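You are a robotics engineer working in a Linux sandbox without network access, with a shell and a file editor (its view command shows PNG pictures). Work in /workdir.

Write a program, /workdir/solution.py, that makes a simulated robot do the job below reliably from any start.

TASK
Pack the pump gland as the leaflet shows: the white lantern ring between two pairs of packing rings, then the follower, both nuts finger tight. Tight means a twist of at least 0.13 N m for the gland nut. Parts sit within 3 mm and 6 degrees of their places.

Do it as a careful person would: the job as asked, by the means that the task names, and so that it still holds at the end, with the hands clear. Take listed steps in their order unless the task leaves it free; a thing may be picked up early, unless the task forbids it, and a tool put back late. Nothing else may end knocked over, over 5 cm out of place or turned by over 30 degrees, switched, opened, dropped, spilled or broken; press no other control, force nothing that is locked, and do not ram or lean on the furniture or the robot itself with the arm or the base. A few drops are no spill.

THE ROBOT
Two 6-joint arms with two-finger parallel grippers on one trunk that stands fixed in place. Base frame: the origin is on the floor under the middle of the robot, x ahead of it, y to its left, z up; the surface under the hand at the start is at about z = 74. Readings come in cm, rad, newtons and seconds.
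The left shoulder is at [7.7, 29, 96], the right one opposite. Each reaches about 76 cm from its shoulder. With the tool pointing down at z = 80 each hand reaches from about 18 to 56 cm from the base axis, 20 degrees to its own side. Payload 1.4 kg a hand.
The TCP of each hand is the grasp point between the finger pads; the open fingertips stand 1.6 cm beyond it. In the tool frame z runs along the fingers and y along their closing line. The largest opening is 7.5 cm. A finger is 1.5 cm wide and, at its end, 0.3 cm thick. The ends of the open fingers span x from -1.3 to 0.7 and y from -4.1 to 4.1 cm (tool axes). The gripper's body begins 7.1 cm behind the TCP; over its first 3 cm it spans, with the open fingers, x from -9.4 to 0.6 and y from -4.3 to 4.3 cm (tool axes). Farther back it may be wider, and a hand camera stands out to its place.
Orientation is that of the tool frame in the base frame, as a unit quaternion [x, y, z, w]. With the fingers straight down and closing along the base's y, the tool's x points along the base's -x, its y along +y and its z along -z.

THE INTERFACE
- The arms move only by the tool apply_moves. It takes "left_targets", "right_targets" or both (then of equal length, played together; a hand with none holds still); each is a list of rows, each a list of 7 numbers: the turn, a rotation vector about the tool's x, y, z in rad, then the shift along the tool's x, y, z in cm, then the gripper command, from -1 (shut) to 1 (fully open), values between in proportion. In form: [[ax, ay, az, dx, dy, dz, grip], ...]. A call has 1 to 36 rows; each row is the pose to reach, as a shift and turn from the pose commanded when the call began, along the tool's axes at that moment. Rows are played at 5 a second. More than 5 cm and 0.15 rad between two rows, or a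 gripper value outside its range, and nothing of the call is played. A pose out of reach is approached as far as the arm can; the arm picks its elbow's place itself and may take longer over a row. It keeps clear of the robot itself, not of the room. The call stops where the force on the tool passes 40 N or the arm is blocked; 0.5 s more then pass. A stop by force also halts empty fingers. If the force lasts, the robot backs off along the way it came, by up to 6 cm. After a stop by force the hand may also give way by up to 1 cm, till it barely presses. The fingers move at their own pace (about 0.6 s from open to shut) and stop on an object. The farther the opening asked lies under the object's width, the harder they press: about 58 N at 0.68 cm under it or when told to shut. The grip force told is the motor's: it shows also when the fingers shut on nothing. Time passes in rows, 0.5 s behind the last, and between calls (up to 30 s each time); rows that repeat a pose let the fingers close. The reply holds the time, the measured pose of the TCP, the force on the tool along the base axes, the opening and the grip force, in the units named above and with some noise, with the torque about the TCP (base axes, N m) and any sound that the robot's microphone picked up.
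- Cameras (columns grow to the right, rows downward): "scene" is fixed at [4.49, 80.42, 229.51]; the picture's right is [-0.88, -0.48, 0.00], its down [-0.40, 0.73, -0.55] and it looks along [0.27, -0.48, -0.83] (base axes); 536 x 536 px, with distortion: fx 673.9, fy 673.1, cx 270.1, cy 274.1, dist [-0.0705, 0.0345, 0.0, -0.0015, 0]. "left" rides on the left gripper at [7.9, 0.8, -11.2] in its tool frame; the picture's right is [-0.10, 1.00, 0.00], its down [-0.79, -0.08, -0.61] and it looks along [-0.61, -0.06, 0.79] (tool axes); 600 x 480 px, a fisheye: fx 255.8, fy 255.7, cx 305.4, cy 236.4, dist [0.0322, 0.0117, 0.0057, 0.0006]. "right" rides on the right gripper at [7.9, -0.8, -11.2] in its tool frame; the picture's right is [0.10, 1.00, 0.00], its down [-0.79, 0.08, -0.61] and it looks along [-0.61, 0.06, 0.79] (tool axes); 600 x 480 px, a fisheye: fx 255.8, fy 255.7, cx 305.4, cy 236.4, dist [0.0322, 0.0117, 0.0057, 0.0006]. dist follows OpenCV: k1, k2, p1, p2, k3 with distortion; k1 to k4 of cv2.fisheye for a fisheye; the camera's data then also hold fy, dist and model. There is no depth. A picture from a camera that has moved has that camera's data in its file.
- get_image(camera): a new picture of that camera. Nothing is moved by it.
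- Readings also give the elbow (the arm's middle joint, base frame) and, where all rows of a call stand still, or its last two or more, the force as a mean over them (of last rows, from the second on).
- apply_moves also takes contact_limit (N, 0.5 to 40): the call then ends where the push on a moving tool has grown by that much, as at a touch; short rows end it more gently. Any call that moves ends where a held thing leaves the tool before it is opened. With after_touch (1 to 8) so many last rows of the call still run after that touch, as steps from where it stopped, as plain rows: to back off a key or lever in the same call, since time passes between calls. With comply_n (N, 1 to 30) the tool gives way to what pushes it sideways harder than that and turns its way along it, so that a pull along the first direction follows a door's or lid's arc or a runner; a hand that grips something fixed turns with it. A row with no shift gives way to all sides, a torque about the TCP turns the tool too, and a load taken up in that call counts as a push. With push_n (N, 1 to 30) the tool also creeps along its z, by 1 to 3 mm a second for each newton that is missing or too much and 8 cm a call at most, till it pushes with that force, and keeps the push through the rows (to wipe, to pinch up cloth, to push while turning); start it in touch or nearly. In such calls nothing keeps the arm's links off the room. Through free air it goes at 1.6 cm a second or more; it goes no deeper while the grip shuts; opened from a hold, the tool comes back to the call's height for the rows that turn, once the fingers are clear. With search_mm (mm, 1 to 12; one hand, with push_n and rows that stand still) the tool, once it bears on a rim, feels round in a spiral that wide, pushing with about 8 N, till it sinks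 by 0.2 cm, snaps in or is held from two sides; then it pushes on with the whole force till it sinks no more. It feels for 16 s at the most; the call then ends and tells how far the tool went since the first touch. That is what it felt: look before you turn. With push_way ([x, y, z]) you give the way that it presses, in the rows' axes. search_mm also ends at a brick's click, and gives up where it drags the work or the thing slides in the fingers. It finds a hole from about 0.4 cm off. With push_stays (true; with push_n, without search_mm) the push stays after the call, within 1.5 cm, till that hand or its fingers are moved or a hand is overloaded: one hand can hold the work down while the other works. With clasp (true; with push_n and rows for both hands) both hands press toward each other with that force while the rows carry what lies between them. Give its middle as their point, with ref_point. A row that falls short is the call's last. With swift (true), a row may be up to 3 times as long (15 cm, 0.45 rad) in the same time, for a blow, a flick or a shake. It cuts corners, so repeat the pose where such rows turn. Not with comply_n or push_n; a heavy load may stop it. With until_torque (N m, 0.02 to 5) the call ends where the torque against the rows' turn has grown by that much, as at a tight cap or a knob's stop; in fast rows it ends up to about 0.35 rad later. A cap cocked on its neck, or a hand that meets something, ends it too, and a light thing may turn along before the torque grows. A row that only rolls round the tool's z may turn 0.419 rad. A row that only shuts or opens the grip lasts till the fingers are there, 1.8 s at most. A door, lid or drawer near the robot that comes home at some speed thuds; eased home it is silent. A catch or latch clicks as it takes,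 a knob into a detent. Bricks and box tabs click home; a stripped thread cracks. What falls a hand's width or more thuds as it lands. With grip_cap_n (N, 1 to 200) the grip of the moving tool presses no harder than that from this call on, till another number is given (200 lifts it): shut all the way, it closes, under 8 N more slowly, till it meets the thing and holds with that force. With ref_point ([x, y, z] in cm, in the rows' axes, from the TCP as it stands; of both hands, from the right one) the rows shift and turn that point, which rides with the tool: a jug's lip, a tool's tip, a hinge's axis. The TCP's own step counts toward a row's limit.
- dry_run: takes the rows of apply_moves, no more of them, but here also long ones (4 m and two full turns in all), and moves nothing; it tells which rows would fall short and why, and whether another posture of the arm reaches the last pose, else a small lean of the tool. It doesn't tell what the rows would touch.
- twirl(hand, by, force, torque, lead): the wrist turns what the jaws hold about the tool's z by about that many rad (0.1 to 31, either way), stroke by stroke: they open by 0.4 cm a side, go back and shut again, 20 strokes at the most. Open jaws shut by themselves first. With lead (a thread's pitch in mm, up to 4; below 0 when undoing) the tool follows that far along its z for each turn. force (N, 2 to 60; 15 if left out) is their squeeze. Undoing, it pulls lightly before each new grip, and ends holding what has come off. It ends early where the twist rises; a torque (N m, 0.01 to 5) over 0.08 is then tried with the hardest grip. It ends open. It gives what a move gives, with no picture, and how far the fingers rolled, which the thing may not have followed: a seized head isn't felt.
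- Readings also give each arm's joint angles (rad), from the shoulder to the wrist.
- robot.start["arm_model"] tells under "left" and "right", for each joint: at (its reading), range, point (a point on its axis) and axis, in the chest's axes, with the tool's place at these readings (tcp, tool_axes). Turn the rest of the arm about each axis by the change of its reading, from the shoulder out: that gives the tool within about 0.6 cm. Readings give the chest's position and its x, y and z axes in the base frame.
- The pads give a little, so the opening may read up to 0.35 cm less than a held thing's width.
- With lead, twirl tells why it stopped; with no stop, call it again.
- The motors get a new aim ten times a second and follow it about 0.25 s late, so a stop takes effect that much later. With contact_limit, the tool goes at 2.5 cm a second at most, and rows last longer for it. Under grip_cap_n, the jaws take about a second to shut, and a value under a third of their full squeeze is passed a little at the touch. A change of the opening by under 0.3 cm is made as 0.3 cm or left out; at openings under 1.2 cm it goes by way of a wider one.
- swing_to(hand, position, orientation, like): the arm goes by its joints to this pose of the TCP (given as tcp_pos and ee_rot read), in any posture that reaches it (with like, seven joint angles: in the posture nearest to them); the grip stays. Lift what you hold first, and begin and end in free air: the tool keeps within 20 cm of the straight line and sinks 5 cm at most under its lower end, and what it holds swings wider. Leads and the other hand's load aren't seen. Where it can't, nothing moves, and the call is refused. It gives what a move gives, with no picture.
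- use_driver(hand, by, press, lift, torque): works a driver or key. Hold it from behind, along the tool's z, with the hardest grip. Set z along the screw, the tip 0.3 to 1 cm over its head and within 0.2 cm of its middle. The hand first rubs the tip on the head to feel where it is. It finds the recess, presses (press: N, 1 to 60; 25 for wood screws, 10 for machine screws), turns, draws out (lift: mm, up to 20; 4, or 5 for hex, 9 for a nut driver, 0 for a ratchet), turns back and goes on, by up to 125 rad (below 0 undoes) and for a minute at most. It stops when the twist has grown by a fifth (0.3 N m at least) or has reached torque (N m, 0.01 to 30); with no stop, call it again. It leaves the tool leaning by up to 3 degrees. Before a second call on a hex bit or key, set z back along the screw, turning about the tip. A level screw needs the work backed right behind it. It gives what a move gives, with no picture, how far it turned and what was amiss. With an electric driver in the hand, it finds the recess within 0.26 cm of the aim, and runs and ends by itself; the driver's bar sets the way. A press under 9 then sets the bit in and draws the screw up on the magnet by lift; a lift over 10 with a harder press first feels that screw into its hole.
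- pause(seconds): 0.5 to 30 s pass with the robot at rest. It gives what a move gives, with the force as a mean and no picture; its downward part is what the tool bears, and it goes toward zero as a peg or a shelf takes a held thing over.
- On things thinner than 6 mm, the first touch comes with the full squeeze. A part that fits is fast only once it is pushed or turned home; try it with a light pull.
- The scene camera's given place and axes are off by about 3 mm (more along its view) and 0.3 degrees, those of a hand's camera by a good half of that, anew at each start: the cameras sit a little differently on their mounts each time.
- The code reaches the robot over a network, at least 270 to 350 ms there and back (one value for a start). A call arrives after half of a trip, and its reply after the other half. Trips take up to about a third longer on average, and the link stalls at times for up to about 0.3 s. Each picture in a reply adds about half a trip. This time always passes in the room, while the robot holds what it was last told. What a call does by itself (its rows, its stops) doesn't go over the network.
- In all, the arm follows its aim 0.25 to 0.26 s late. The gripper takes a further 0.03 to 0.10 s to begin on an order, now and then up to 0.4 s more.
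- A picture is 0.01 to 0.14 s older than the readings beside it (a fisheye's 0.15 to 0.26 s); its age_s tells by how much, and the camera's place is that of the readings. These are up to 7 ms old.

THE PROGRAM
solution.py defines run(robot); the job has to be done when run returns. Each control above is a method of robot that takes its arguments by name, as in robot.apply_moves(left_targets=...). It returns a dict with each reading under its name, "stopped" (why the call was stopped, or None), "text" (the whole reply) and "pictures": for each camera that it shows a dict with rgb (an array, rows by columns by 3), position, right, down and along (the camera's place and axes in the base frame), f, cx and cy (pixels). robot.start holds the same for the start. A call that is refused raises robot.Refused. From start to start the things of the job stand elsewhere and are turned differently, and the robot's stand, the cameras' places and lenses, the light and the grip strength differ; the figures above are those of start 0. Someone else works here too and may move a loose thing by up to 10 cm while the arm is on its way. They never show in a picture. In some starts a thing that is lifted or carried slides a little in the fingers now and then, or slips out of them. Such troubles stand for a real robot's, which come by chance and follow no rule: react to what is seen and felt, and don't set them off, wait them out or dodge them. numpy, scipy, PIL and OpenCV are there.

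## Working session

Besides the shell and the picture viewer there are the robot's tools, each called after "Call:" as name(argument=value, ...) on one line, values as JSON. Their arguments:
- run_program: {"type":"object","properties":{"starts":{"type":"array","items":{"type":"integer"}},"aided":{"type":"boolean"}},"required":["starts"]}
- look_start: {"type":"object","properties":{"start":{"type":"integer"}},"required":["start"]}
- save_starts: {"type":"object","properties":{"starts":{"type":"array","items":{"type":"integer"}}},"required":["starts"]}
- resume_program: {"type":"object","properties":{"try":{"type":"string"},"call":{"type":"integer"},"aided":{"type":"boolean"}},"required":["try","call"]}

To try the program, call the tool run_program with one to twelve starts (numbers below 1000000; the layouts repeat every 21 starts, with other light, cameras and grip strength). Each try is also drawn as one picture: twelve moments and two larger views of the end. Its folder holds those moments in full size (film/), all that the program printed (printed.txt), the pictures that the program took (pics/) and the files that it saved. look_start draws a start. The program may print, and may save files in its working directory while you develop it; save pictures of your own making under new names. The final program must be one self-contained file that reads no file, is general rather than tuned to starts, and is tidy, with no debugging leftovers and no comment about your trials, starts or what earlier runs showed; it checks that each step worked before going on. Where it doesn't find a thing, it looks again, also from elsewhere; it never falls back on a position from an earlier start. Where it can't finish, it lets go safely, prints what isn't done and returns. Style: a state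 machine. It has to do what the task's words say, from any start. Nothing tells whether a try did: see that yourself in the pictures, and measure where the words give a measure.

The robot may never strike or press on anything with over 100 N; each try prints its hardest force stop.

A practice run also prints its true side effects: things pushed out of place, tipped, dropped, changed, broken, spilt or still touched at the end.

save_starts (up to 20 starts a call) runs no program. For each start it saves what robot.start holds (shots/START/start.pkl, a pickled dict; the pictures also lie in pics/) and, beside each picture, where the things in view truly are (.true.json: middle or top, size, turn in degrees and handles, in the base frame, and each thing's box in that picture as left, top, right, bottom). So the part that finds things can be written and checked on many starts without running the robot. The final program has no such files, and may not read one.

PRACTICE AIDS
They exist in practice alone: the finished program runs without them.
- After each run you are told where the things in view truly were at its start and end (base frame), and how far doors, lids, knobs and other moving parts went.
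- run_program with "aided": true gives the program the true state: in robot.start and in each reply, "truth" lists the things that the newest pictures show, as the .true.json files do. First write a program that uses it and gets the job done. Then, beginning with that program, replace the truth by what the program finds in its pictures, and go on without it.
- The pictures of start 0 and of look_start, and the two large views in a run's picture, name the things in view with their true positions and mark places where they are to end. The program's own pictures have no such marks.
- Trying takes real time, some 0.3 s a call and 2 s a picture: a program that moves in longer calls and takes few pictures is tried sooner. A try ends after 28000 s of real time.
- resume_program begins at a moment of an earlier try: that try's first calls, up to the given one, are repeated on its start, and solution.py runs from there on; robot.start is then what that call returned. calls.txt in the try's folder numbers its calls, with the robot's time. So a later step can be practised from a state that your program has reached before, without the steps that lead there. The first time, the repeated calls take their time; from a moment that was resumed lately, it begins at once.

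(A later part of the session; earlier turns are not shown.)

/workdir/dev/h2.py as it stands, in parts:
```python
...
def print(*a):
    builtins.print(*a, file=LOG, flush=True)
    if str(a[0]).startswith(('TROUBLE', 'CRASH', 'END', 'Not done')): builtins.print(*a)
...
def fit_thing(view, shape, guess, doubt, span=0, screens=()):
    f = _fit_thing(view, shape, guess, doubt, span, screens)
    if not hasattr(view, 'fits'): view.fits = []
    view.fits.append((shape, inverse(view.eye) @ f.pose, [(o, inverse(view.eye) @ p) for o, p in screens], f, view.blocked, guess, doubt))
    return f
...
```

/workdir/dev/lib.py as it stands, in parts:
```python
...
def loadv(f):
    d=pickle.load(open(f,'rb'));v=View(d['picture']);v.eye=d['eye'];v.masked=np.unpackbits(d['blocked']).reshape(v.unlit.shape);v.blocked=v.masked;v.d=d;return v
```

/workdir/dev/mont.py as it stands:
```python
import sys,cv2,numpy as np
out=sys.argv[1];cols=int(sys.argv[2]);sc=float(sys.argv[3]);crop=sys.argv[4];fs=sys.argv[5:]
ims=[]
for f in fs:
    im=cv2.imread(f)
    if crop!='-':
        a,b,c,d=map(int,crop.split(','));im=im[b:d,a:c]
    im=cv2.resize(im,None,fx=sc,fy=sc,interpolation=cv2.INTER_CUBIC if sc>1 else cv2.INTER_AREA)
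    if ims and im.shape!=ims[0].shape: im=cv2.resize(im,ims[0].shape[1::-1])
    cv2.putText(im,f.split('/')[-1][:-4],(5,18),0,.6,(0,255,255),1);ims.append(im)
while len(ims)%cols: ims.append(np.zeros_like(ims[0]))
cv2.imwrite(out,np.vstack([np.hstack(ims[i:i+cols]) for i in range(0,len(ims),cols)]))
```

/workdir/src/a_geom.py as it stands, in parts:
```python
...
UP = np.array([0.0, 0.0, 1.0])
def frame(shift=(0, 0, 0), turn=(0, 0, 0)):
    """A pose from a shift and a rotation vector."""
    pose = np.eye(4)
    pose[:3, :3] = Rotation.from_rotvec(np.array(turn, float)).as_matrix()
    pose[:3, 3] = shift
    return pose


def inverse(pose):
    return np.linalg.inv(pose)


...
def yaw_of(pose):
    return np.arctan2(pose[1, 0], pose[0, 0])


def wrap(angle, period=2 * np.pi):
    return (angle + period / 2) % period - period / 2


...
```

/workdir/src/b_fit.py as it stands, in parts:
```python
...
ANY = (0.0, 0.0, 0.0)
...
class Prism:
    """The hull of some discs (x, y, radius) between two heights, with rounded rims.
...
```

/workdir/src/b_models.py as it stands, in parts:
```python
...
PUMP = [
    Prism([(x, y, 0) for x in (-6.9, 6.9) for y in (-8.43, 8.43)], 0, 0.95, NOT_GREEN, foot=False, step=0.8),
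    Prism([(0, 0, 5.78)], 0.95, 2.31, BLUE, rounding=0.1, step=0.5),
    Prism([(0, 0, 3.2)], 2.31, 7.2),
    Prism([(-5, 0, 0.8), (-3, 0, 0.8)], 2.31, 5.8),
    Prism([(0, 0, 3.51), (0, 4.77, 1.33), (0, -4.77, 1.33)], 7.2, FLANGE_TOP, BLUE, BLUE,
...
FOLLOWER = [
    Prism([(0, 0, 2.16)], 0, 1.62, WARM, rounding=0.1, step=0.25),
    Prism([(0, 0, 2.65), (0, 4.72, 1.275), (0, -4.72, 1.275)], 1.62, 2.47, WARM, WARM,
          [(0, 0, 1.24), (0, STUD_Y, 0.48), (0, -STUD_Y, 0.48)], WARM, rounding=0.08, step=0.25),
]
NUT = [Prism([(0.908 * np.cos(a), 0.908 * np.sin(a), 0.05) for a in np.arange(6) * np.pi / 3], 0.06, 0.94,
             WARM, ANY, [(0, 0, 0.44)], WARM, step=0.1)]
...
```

Call:
resume_program(try="015_start1", call=272, aided=true)

```text
start 1: the program ran to its end; ended at 1784 s after 652 calls; force stops 2, the hardest at 40 N; side effects: none; picture: runs/017_start1/film.png
truly, at the start (base frame, cm): packing ring middle [46.4, 2.6, 74.5], turned -64.0 degrees; packing ring middle [43.0, 10.2, 74.5], turned -92.0 degrees; lantern ring middle [57.3, 14.7, 74.7], turned -71.0 degrees; packing ring middle [64.5, 12.5, 74.5], turned -74.0 degrees; packing ring middle [49.1, 21.6, 74.5], turned -57.0 degrees; gland follower middle [58.0, -32.4, 75.3], turned -116.0 degrees; gland nut middle [45.9, -23.5, 74.5], turned -65.0 degrees; gland nut middle [40.0, -39.8, 74.5], turned -52.0 degrees
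truly, at the end (base frame, cm): gland follower middle [54.0, -10.0, 83.2], turned -90.0 degrees; gland nut middle [38.1, -9.8, 74.5], turned -29.0 degrees; gland nut middle [54.0, -5.2, 84.7], turned 60.0 degrees
TROUBLE turn_nut 6 325 the nut isn't where it should be
TROUBLE align 6 372 the nut can't be lined up
TROUBLE start_nut 6 389 the nut hasn't caught the thread
TROUBLE align 6 442 the nut can't be lined up
TROUBLE align 6 476 the nut can't be lined up
TROUBLE align 6 510 the nut can't be lined up
TROUBLE start_nut 6 546 the nut hasn't caught the thread
TROUBLE start_nut 6 562 the nut hasn't caught the thread
TROUBLE start_nut 6 575 the nut hasn't caught the thread
TROUBLE start_nut 6 609 the nut hasn't caught the thread
TROUBLE start_nut 6 628 the nut hasn't caught the thread
TROUBLE align 6 662 the nut can't be lined up
TROUBLE start_nut 6 693 the nut hasn't caught the thread
TROUBLE start_nut 6 710 the nut hasn't caught the thread
TROUBLE start_nut 6 722 the nut hasn't caught the thread
TROUBLE start_nut 6 753 the nut hasn't caught the thread
TROUBLE start_nut 6 774 the nut hasn't caught the thread
TROUBLE start_nut 6 799 the nut hasn't caught the thread
TROUBLE start_nut 6 833 the nut hasn't caught the thread
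TROUBLE align 6 867 the nut can't be lined up
TROUBLE start_nut 6 884 the nut hasn't caught the thread
TROUBLE set_down 6 889 the right fingers were stopped: stopped in row 1 (right hand): the force on the tool passed its limit at 40 N (the readings are from after the stop); the commanded pose is now the measured one
TROUBLE align 6 898 the nut isn't where it should be
TROUBLE align 6 920 the nut can't be lined up
TROUBLE set_down 6 924 the right arm was stopped: stopped in row 3 (right hand): the force on the tool passed its limit at 40 N (the readings are from after the stop); the commanded pose is now the measured one
Not done: nut, nut
END done 6 t 1783.6 pump (array([54.06, -9.63]), np.float64(0.7))
```

View /workdir/tmp/a.jpg

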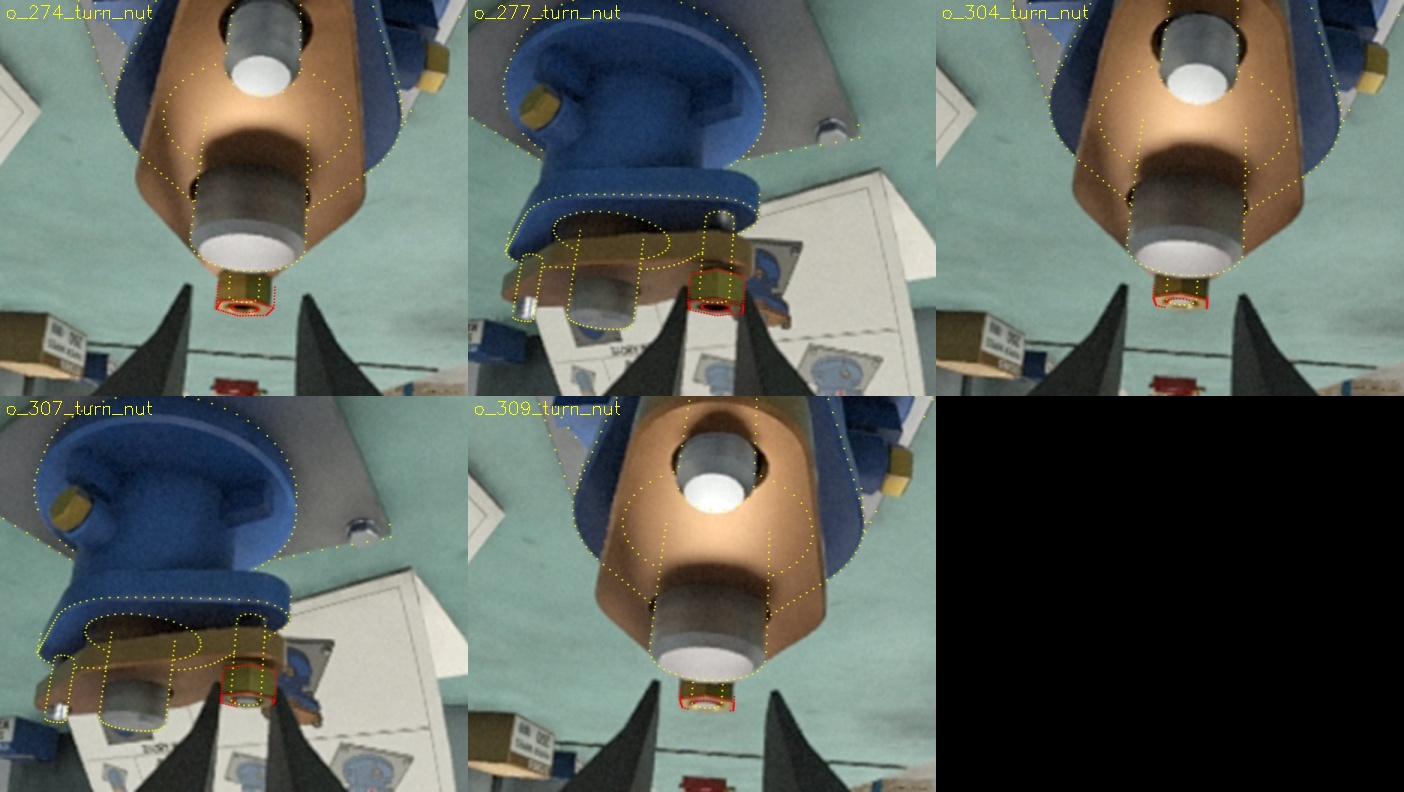

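```bash
cd /workdir; sed '/TROUBLE/q' runs/017_start1/dev.txt | grep -v "^      want" | sed 's/ off \[[^]]*\]//' | cut -c1-520 | grep -v -E "pump 0|rows 24|rows 2 |ERR|==" | tail -n +12; python dev/mont.py tmp/a.jpg 3 0.6 - $(ls runs/017_start1/o_3[12]*turn_nut.jpg | tail -6)
```

```text
      part 0.67/119 [-0.02  4.66 10.51] tilt [ 0.1 -0. ] yaw -32.6 inhand [0.96 0.   1.77] TRUE [54.0, -5.2, 85.0] -93.0 0
      part 0.80/96 [ 0.04  4.8  10.41] tilt [0.1 0. ] yaw -28.1 inhand [ 0.91 -0.09  1.89] TRUE [54.0, -5.2, 85.0] -93.0 0
   #291 t620 r rows 23 F [-7.0, -8.3, 0.2] T [0.05, 0.05, 0.1] w 1.61 29.9  
   turned 120.2
      part 0.66/128 [ 0.25  4.46 10.43] tilt [ 0.6 -0.3] yaw -36.2 inhand [0.9  0.02 1.91] TRUE [54.0, -5.2, 84.9] 147.0 0
      part 0.86/59 [ 0.05  4.8  10.27] tilt [0.1 0. ] yaw -28.7 inhand [ 0.61 -0.12  1.91] TRUE [54.0, -5.2, 84.9] 147.0 0
   #296 t638 r rows 23 F [-7.4, -9.2, -0.7] T [0.0, 0.01, 0.1] w 1.61 30.4  
   turned 120.0
      part 0.62/105 [ 0.26  4.42 10.33] tilt [ 0.2 -0.1] yaw -33.3 inhand [0.66 0.02 1.89] TRUE [54.0, -5.2, 84.9] 28.0 0
      part 0.82/60 [ 0.05  4.8  10.29] tilt [0.1 0. ] yaw -27.5 inhand [ 0.8  -0.06  1.94] TRUE [54.0, -5.2, 84.9] 28.0 0
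   #301 t655 r rows 23 F [-6.9, -8.9, 0.1] T [0.04, 0.04, 0.11] w 1.61 30.5  
   turned 119.9
      part 0.51/94 [ 0.29  4.47 10.26] tilt [ 0.4 -0.2] yaw -34.2 inhand [0.77 0.03 2.  ] TRUE [54.0, -5.2, 84.8] -93.0 0
      part 0.86/59 [ 0.07  4.79 10.22] tilt [0.1 0. ] yaw -26.9 inhand [ 0.73 -0.13  1.88] TRUE [54.0, -5.2, 84.8] -92.0 0
   #306 t672 r rows 23 F [-5.9, -8.2, -0.4] T [0.05, 0.08, 0.08] w 1.61 31.2  
   turned 120.3
      part 0.66/89 [-0.05  4.62 10.28] tilt [ 0. -0.] yaw -31.9 inhand [0.87 0.02 1.62] TRUE [54.0, -5.2, 84.8] 148.0 0
      part 0.95/59 [ 0.08  4.79 10.22] tilt [0.1 0. ] yaw -27.2 inhand [ 0.81 -0.11  1.93] TRUE [54.0, -5.2, 84.8] 152.0 0
   #311 t689 r rows 23 F [0.2, -0.6, 0.2] T [-0.06, 0.03, -0.01] w 0.0 40.1 STOPPED stopped in row 21 (right hand): the held thing left the tool; the commanded pose is now the measured one stopped in row 21 (right hand): the held thing left the tool; the commanded pose is now the measured one
STOP 0.1 the right arm was stopped: stopped in row 21 (right hand): the held thing left the tool; the commanded pose is now the measured one
t: 688.9 | left_tcp_pos: [27.06, 39.23, 101.1] | left_ee_rot: [-0.171, 0.982, -0.016, 0.081] | left_force: [0.5, 0.7, -0.4] | left_wrist_torque: [-0.04, -0.01, 0.01] | left_gripper_width: 5.81 | left_grasp_force: 0.0 | left_joint angles: [-0.449, -0.122, 0.0, 1.803, 1.314, 1.497, -0.098] | left_elbow: [4.92, 29.5, 122.22] | right_tcp_pos: [53.66, -4.26, 86.35] | right_ee_rot: [0.229, 0.909, -0.097, 0.336] | right_force: [0.2, -0.6, 0.2] | right_wrist_torque: [-0.06, 0.03, -0.01] | right_gripper_width: 0.0 | right_g
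   #312 t690 r rows 3 F [-0.2, -0.6, 0.2] T [-0.03, 0.01, 0.02] w 0.0 39.4  
   zero rows moved [0. 0. 0. 0. 0. 0.]
   turned 117.8
      part 0.54/97 [ 0.01  4.51 10.3 ] tilt [-0.  -0.2] yaw -50.1 inhand [ 0.95 -0.96  2.34] TRUE [54.0, -5.2, 84.7] 60.0 0
      part 0.94/53 [ 0.12  4.77 10.12] tilt [0.7 0.2] yaw -0.3 inhand [0.69 0.09 1.87] TRUE [54.0, -5.2, 84.7] 61.0 0
   #317 t708 r rows 23 F [-0.2, 0.0, -0.4] T [0.0, 0.01, 0.04] w 0.0 6.6 STOPPED stopped in row 23 (right hand): the held thing left the tool; the commanded pose is now the measured one stopped in row 23 (right hand): the held thing left the tool; the commanded pose is now the measured one
STOP 0.15000000000000002 the right arm was stopped: stopped in row 23 (right hand): the held thing left the tool; the commanded pose is now the measured one
t: 707.9 | left_tcp_pos: [27.06, 39.23, 101.1] | left_ee_rot: [-0.171, 0.982, -0.016, 0.081] | left_force: [-0.1, 0.1, -0.1] | left_wrist_torque: [0.01, 0.0, 0.02] | left_gripper_width: 5.81 | left_grasp_force: 0.2 | left_joint angles: [-0.449, -0.122, 0.0, 1.803, 1.314, 1.497, -0.098] | left_elbow: [4.92, 29.5, 122.22] | right_tcp_pos: [54.09, -5.23, 86.52] | right_ee_rot: [0.247, 0.896, -0.122, 0.348] | right_force: [-0.2, 0.0, -0.4] | right_wrist_torque: [0.0, 0.01, 0.04] | right_gripper_width: 0.0 | right_grasp
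   #318 t709 r rows 3 F [-0.4, -0.3, -0.7] T [0.03, 0.03, -0.01] w 0.0 7.5  
   zero rows moved [0. 0. 0. 0. 0. 0.]
   turned 120.8
      part 0.52/93 [-0.01  4.62 10.32] tilt [-0.1 -0.1] yaw -32.7 inhand [ 1.85 -0.23  1.77] TRUE [54.0, -5.2, 84.7] 48.0 0
      part 0.83/59 [ 0.02  4.81 10.12] tilt [0. 0.] yaw -52.3 inhand [ 0.88 -0.15  1.92] TRUE [54.0, -5.2, 84.7] 49.0 0
   #323 t724 r rows 23 F [1.1, 0.7, 0.4] T [-0.01, -0.01, 0.02] w 0.0 39.7 STOPPED stopped in row 11 (right hand): the held thing left the tool; the commanded pose is now the measured one stopped in row 11 (right hand): the held thing left the tool; the commanded pose is now the measured one
STOP 0.2 the right arm was stopped: stopped in row 11 (right hand): the held thing left the tool; the commanded pose is now the measured one
t: 723.9 | left_tcp_pos: [27.06, 39.23, 101.1] | left_ee_rot: [-0.171, 0.982, -0.016, 0.081] | left_force: [0.3, 0.4, -0.8] | left_wrist_torque: [-0.04, 0.04, 0.0] | left_gripper_width: 5.81 | left_grasp_force: 0.1 | left_joint angles: [-0.449, -0.122, 0.0, 1.803, 1.314, 1.496, -0.098] | left_elbow: [4.92, 29.5, 122.22] | right_tcp_pos: [54.47, -4.82, 86.14] | right_ee_rot: [-0.204, 0.911, 0.068, 0.352] | right_force: [1.1, 0.7, 0.4] | right_wrist_torque: [-0.01, -0.01, 0.02] | right_gripper_width: 0.0 | right_gras
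   #324 t725 r rows 3 F [0.6, 1.0, -0.5] T [0.02, 0.05, -0.02] w 0.0 40.1  
   zero rows moved [0. 0. 0. 0. 0. 0.]
   turned 64.3
      part 0.44/99 [ 0.1   4.43 10.08] tilt [ 0.2 -0.3] yaw 10.0 inhand [ 1.9  -0.51  1.68] TRUE [54.0, -5.2, 84.7] 48.0 0
TROUBLE turn_nut 6 325 the nut isn't where it should be
```

View /workdir/tmp/a.jpg

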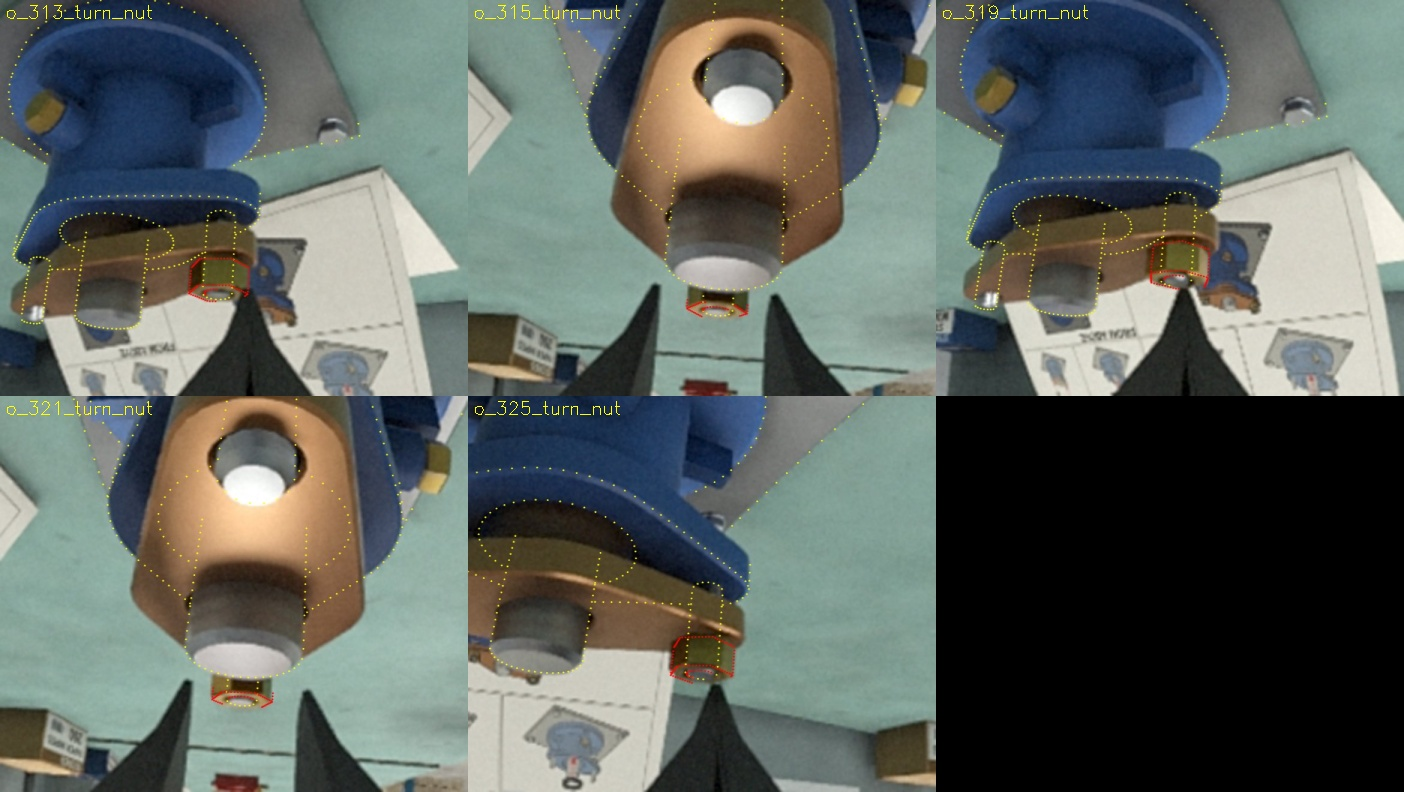

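```bash
cd /workdir; cat > tmp/n1.py <<'E'
exec(open('/workdir/dev/lib.py').read())
hexa=[(0.908 * np.cos(a), 0.908 * np.sin(a), 0.05) for a in np.arange(6) * np.pi / 3]
V={'warm':NUT,'any':[Prism(hexa,0.06,0.94,ANY,ANY,step=0.1)],'anynofoot':[Prism(hexa,0.06,0.94,ANY,ANY,step=0.1,foot=False)],
   'anyhole':[Prism(hexa,0.06,0.94,ANY,ANY,[(0,0,.44)],ANY,step=0.1,foot=False)]}
fs=[f for f in sorted(glob.glob('runs/015_start1/v_2[3-7]*.pkl'))+sorted(glob.glob('runs/015_start19/v_2[2-7]*.pkl'))+sorted(glob.glob('runs/017_start1/v_*.pkl'))[:22]]
for f in fs:
    v=loadv(f);e=v.d['extra']
    if v.d['state'] not in('turn_nut','start_nut'): continue
    pump=e['pump'];T=v.d['truth']
    nut=[t for t in T if 'nut' in t['name'] and t['centre'][2]>80];fo=[t for t in T if 'foll' in t['name']]
    if not nut: continue
    nut=nut[0]
    scr=[(FOLLOWER,pump@frame((0,0,7.8)))]
    ns=[(NUT,pump@frame((0,4.8,nut['centre'][2]-74.5)))]
    fit=fit_thing(v,PUMP,pump,[.3,.3,.3,.008,.008,.008],9,scr+ns)
    v.eye=pump@inverse(fit.pose)@v.eye
    v.blocked=v.unlit if e['opening']<2 else v.masked
    out=''
    for k,s in V.items():
        g=pump@frame((0,4.8,nut['centre'][2]-74.5+.06),np.radians(nut['yaw']+6)*UP)
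        r=fit_thing(v,s,g,[0.05,0.05,0.15,0.005,0.005,0.25],0,[(PUMP,pump)]);P=inverse(pump)@r.pose
        out+=' | %.2f/%3d dz%5.2f y%5.1f'%(r.share,r.count,P[2,3]-(nut['centre'][2]-74.5),np.degrees(wrap(yaw_of(P)-np.radians(nut['yaw']),np.pi/3)))
    print(f[5:8],f[-7:-4],'p %.2f/%d'%(fit.share,fit.count),'%.1f'%nut['centre'][2],fo and (fo[0]['centre'][2],fo[0]['tilt']),'h%4.0f'%np.degrees(np.arctan2(v.eye[1,2],v.eye[0,2])),out)
E
python tmp/n1.py
```

```text
015 230 p 0.67/195 85.6 (83.0, 0) h -28  | 0.67/129 dz-0.01 y -0.6 | 0.78/ 93 dz-0.05 y -0.0 | 0.92/ 73 dz-0.03 y  0.1 | 0.83/100 dz-0.01 y  0.0
015 232 p 0.69/197 85.6 (83.0, 0) h -28  | 0.71/120 dz-0.00 y  0.7 | 0.83/ 93 dz-0.04 y  0.3 | 0.95/ 73 dz-0.02 y  0.3 | 0.84/100 dz-0.01 y  0.2
015 235 p 0.80/123 85.6 (83.0, 0) h  91  | 0.79/120 dz-0.02 y  0.3 | 0.78/102 dz-0.02 y  6.0 | 0.86/ 73 dz-0.01 y  5.8 | 0.84/100 dz-0.02 y  5.9
015 240 p 0.73/126 85.5 (83.0, 0) h  91  | 0.83/120 dz 0.01 y  1.1 | 0.78/ 93 dz 0.01 y  3.4 | 0.88/ 73 dz 0.02 y  3.4 | 0.86/100 dz 0.01 y  3.6
015 244 p 0.73/126 85.5 (83.0, 0) h  91  | 0.82/120 dz-0.04 y -0.0 | 0.78/102 dz-0.04 y  5.6 | 0.85/ 73 dz-0.02 y  2.0 | 0.81/100 dz-0.03 y  0.8
015 248 p 0.72/130 85.4 (83.0, 0) h  91  | 0.78/120 dz 0.01 y  1.8 | 0.76/ 93 dz 0.01 y  3.4 | 0.82/ 73 dz 0.02 y  1.6 | 0.86/100 dz 0.01 y  3.2
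015 252 p 0.75/122 85.4 (83.0, 0) h  92  | 0.75/118 dz-0.04 y  2.4 | 0.73/ 91 dz-0.03 y  2.1 | 0.85/ 73 dz-0.02 y  2.0 | 0.83/100 dz-0.03 y  2.3
015 256 p 0.73/127 85.3 (83.0, 0) h  91  | 0.76/116 dz 0.03 y  0.7 | 0.74/ 89 dz 0.03 y  3.8 | 0.85/ 73 dz 0.04 y  3.4 | 0.85/100 dz 0.03 y  4.0
015 260 p 0.71/128 85.3 (83.0, 0) h  91  | 0.80/104 dz-0.05 y  1.8 | 0.90/ 77 dz-0.06 y  2.5 | 0.89/ 73 dz-0.05 y  2.5 | 0.88/100 dz-0.06 y  4.0
015 265 p 0.78/126 85.2 (83.0, 0) h  92  | 0.82/103 dz 0.01 y  0.3 | 0.80/ 85 dz 0.02 y  6.7 | 0.89/ 73 dz 0.02 y -2.2 | 0.87/100 dz 0.01 y -1.8
015 270 p 0.77/121 85.2 (83.0, 0) h  91  | 0.84/104 dz-0.02 y  0.9 | 0.81/ 86 dz-0.02 y  7.0 | 0.82/ 73 dz-0.02 y  7.0 | 0.81/100 dz-0.03 y  7.2
015 274 p 0.78/125 85.1 (83.1, 0) h  91  | 0.86/100 dz 0.00 y  2.1 | 0.84/ 73 dz 0.01 y  3.6 | 0.84/ 73 dz 0.01 y  3.6 | 0.86/100 dz 0.00 y  4.3
015 223 p 0.83/103 85.5 (83.0, 0) h  82  | 0.76/129 dz 0.01 y  0.2 | 0.84/102 dz 0.02 y -0.1 | 0.84/ 73 dz 0.04 y -1.0 | 0.80/100 dz 0.03 y -1.0
015 227 p 0.78/99 85.5 (83.0, 0) h  81  | 0.80/120 dz-0.04 y  1.2 | 0.80/ 93 dz-0.03 y  1.0 | 0.78/ 73 dz-0.01 y  0.5 | 0.79/100 dz-0.01 y  0.8
015 231 p 0.76/103 85.4 (83.0, 0) h  81  | 0.76/129 dz 0.01 y -1.0 | 0.83/102 dz 0.03 y -1.0 | 0.86/ 73 dz 0.05 y -1.8 | 0.85/100 dz 0.03 y -1.7
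015 235 p 0.78/100 85.4 (83.0, 0) h  82  | 0.77/120 dz-0.05 y -0.9 | 0.77/102 dz-0.04 y -1.2 | 0.82/ 73 dz-0.02 y -1.4 | 0.82/100 dz-0.03 y -2.4
015 239 p 0.79/99 85.3 (83.0, 0) h  82  | 0.80/120 dz 0.01 y  0.9 | 0.75/ 93 dz 0.02 y -0.1 | 0.89/ 73 dz 0.04 y -0.1 | 0.84/100 dz 0.02 y -1.4
015 243 p 0.81/102 85.3 (83.0, 0) h  82  | 0.80/120 dz-0.05 y  1.7 | 0.82/102 dz-0.05 y  0.4 | 0.84/ 73 dz-0.02 y  0.2 | 0.81/100 dz-0.03 y  0.2
015 247 p 0.84/104 85.2 (83.0, 0) h  82  | 0.80/129 dz 0.00 y -0.6 | 0.78/102 dz 0.00 y -0.3 | 0.77/ 73 dz 0.03 y -1.5 | 0.77/100 dz 0.03 y -1.4
015 251 p 0.80/101 85.2 (83.0, 0) h  82  | 0.79/129 dz-0.05 y -0.3 | 0.78/ 93 dz-0.04 y  0.0 | 0.79/ 73 dz-0.01 y -0.2 | 0.78/100 dz-0.02 y -0.2
015 255 p 0.82/103 85.1 (83.1, 0) h  82  | 0.82/129 dz-0.00 y  0.1 | 0.74/102 dz 0.01 y  0.4 | 0.74/ 73 dz 0.05 y -0.4 | 0.74/100 dz 0.04 y -0.4
015 259 p 0.77/105 85.1 (83.1, 0) h  81  | 0.80/120 dz-0.06 y  1.1 | 0.75/ 93 dz-0.03 y  0.1 | 0.74/ 73 dz-0.00 y  0.3 | 0.68/100 dz 0.00 y  0.8
015 263 p 0.83/100 85.0 (83.1, 0) h  82  | 0.83/120 dz 0.00 y -0.5 | 0.78/102 dz 0.03 y -1.6 | 0.75/ 73 dz 0.04 y -2.2 | 0.70/100 dz 0.04 y -2.2
017 274 p 0.81/122 85.1 (83.1, 0) h  91  | 0.85/100 dz 0.01 y  1.3 | 0.82/ 81 dz 0.02 y -0.5 | 0.84/ 73 dz 0.02 y -0.6 | 0.82/100 dz 0.01 y  4.3
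017 277 p 0.69/196 85.1 (83.1, 0) h -29  | 0.74/129 dz 0.01 y -1.1 | 0.76/102 dz-0.04 y -1.1 | 0.88/ 73 dz 0.01 y -1.0 | 0.78/100 dz 0.01 y -1.0
017 279 p 0.76/125 85.1 (83.1, 0) h  91  | 0.87/100 dz-0.03 y  0.7 | 0.83/ 73 dz-0.02 y  5.4 | 0.85/ 73 dz-0.02 y  2.1 | 0.82/100 dz-0.03 y  3.3
017 282 p 0.71/195 85.0 (83.1, 0) h -29  | 0.74/129 dz 0.06 y -0.7 | 0.78/102 dz 0.03 y -0.7 | 0.92/ 73 dz 0.06 y -0.5 | 0.75/100 dz 0.07 y  0.2
017 284 p 0.74/127 85.0 (83.1, 0) h  91  | 0.83/ 98 dz-0.00 y  1.3 | 0.79/ 77 dz 0.00 y  7.5 | 0.78/ 72 dz 0.00 y  7.4 | 0.77/ 99 dz-0.00 y  7.4
017 287 p 0.72/194 85.0 (83.1, 0) h -29  | 0.71/129 dz 0.02 y -1.7 | 0.75/102 dz-0.02 y  0.0 | 0.86/ 73 dz 0.01 y -0.4 | 0.72/100 dz 0.03 y -0.2
017 289 p 0.76/125 85.0 (83.1, 0) h  91  | 0.85/ 97 dz-0.03 y  0.3 | 0.94/ 75 dz-0.01 y -1.7 | 0.94/ 72 dz-0.01 y -1.7 | 0.90/ 99 dz-0.02 y -0.9
017 292 p 0.75/194 84.9 (83.1, 0) h -29  | 0.61/129 dz 0.06 y -3.3 | 0.74/102 dz 0.02 y -1.3 | 0.86/ 73 dz 0.06 y -2.0 | 0.72/100 dz 0.08 y -1.7
017 294 p 0.73/129 84.9 (83.1, 0) h  92  | 0.87/ 94 dz 0.01 y  0.5 | 0.88/ 67 dz 0.03 y  0.1 | 0.88/ 67 dz 0.03 y  0.1 | 0.81/ 94 dz 0.03 y  0.2
017 297 p 0.73/197 84.9 (83.1, 0) h -29  | 0.60/120 dz-0.00 y  0.7 | 0.76/ 86 dz-0.03 y -0.2 | 0.88/ 73 dz-0.01 y -1.5 | 0.58/100 dz 0.01 y -1.8
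017 299 p 0.77/126 84.9 (83.1, 0) h  91  | 0.82/ 94 dz-0.03 y  1.6 | 0.90/ 67 dz-0.02 y -0.6 | 0.90/ 67 dz-0.02 y -0.5 | 0.80/ 94 dz-0.01 y -0.3
017 302 p 0.67/196 84.8 (83.1, 1) h -29  | 0.61/101 dz 0.05 y -0.5 | 0.78/ 89 dz 0.05 y -0.6 | 0.89/ 62 dz 0.06 y -0.4 | 0.86/ 73 dz 0.06 y -0.4
017 304 p 0.73/124 84.8 (83.1, 1) h  91  | 0.95/ 61 dz 0.02 y -0.7 | 0.91/ 53 dz 0.03 y  0.5 | 0.91/ 53 dz 0.03 y  0.5 | 0.92/ 63 dz 0.04 y  0.5
017 307 p 0.72/198 84.8 (83.2, 3) h -29  | 0.70/ 90 dz 0.00 y -1.1 | 0.76/ 88 dz 0.00 y -1.4 | 0.98/ 59 dz 0.01 y -1.4 | 0.96/ 70 dz 0.02 y -1.3
017 309 p 0.71/125 84.8 (83.2, 3) h  91  | 0.97/ 64 dz-0.01 y  1.8 | 1.00/ 54 dz-0.00 y  2.4 | 1.00/ 54 dz-0.00 y  2.4 | 0.85/ 65 dz 0.01 y  2.3
017 313 p 0.69/202 84.7 (83.2, 4) h -26  | 0.56/ 98 dz-0.02 y  7.7 | 0.83/ 87 dz-0.03 y  4.5 | 0.83/ 59 dz-0.01 y  6.5 | 0.84/ 70 dz-0.02 y  6.5
017 315 p 0.69/127 84.7 (83.2, 4) h  91  | 0.97/ 61 dz 0.04 y  1.9 | 0.86/ 51 dz 0.04 y  0.4 | 0.86/ 51 dz 0.04 y  0.4 | 0.82/ 61 dz 0.04 y  0.9
017 319 p 0.67/195 84.7 (83.2, 4) h -30  | 0.54/ 98 dz-0.00 y  5.9 | 0.89/ 87 dz-0.01 y  4.2 | 0.78/ 58 dz 0.02 y  8.7 | 0.81/ 69 dz 0.01 y  7.1
017 321 p 0.72/123 84.7 (83.2, 4) h  91  | 0.98/ 63 dz 0.03 y  0.5 | 0.94/ 53 dz 0.04 y  5.3 | 0.94/ 53 dz 0.04 y  5.3 | 0.92/ 63 dz 0.03 y  5.4
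017 325 p 0.75/187 84.7 (83.2, 4) h  27  | 0.52/ 97 dz 0.03 y 14.8 | 0.79/ 86 dz 0.02 y  3.0 | 0.76/ 58 dz 0.07 y  8.7 | 0.79/ 68 dz 0.04 y  7.1
```

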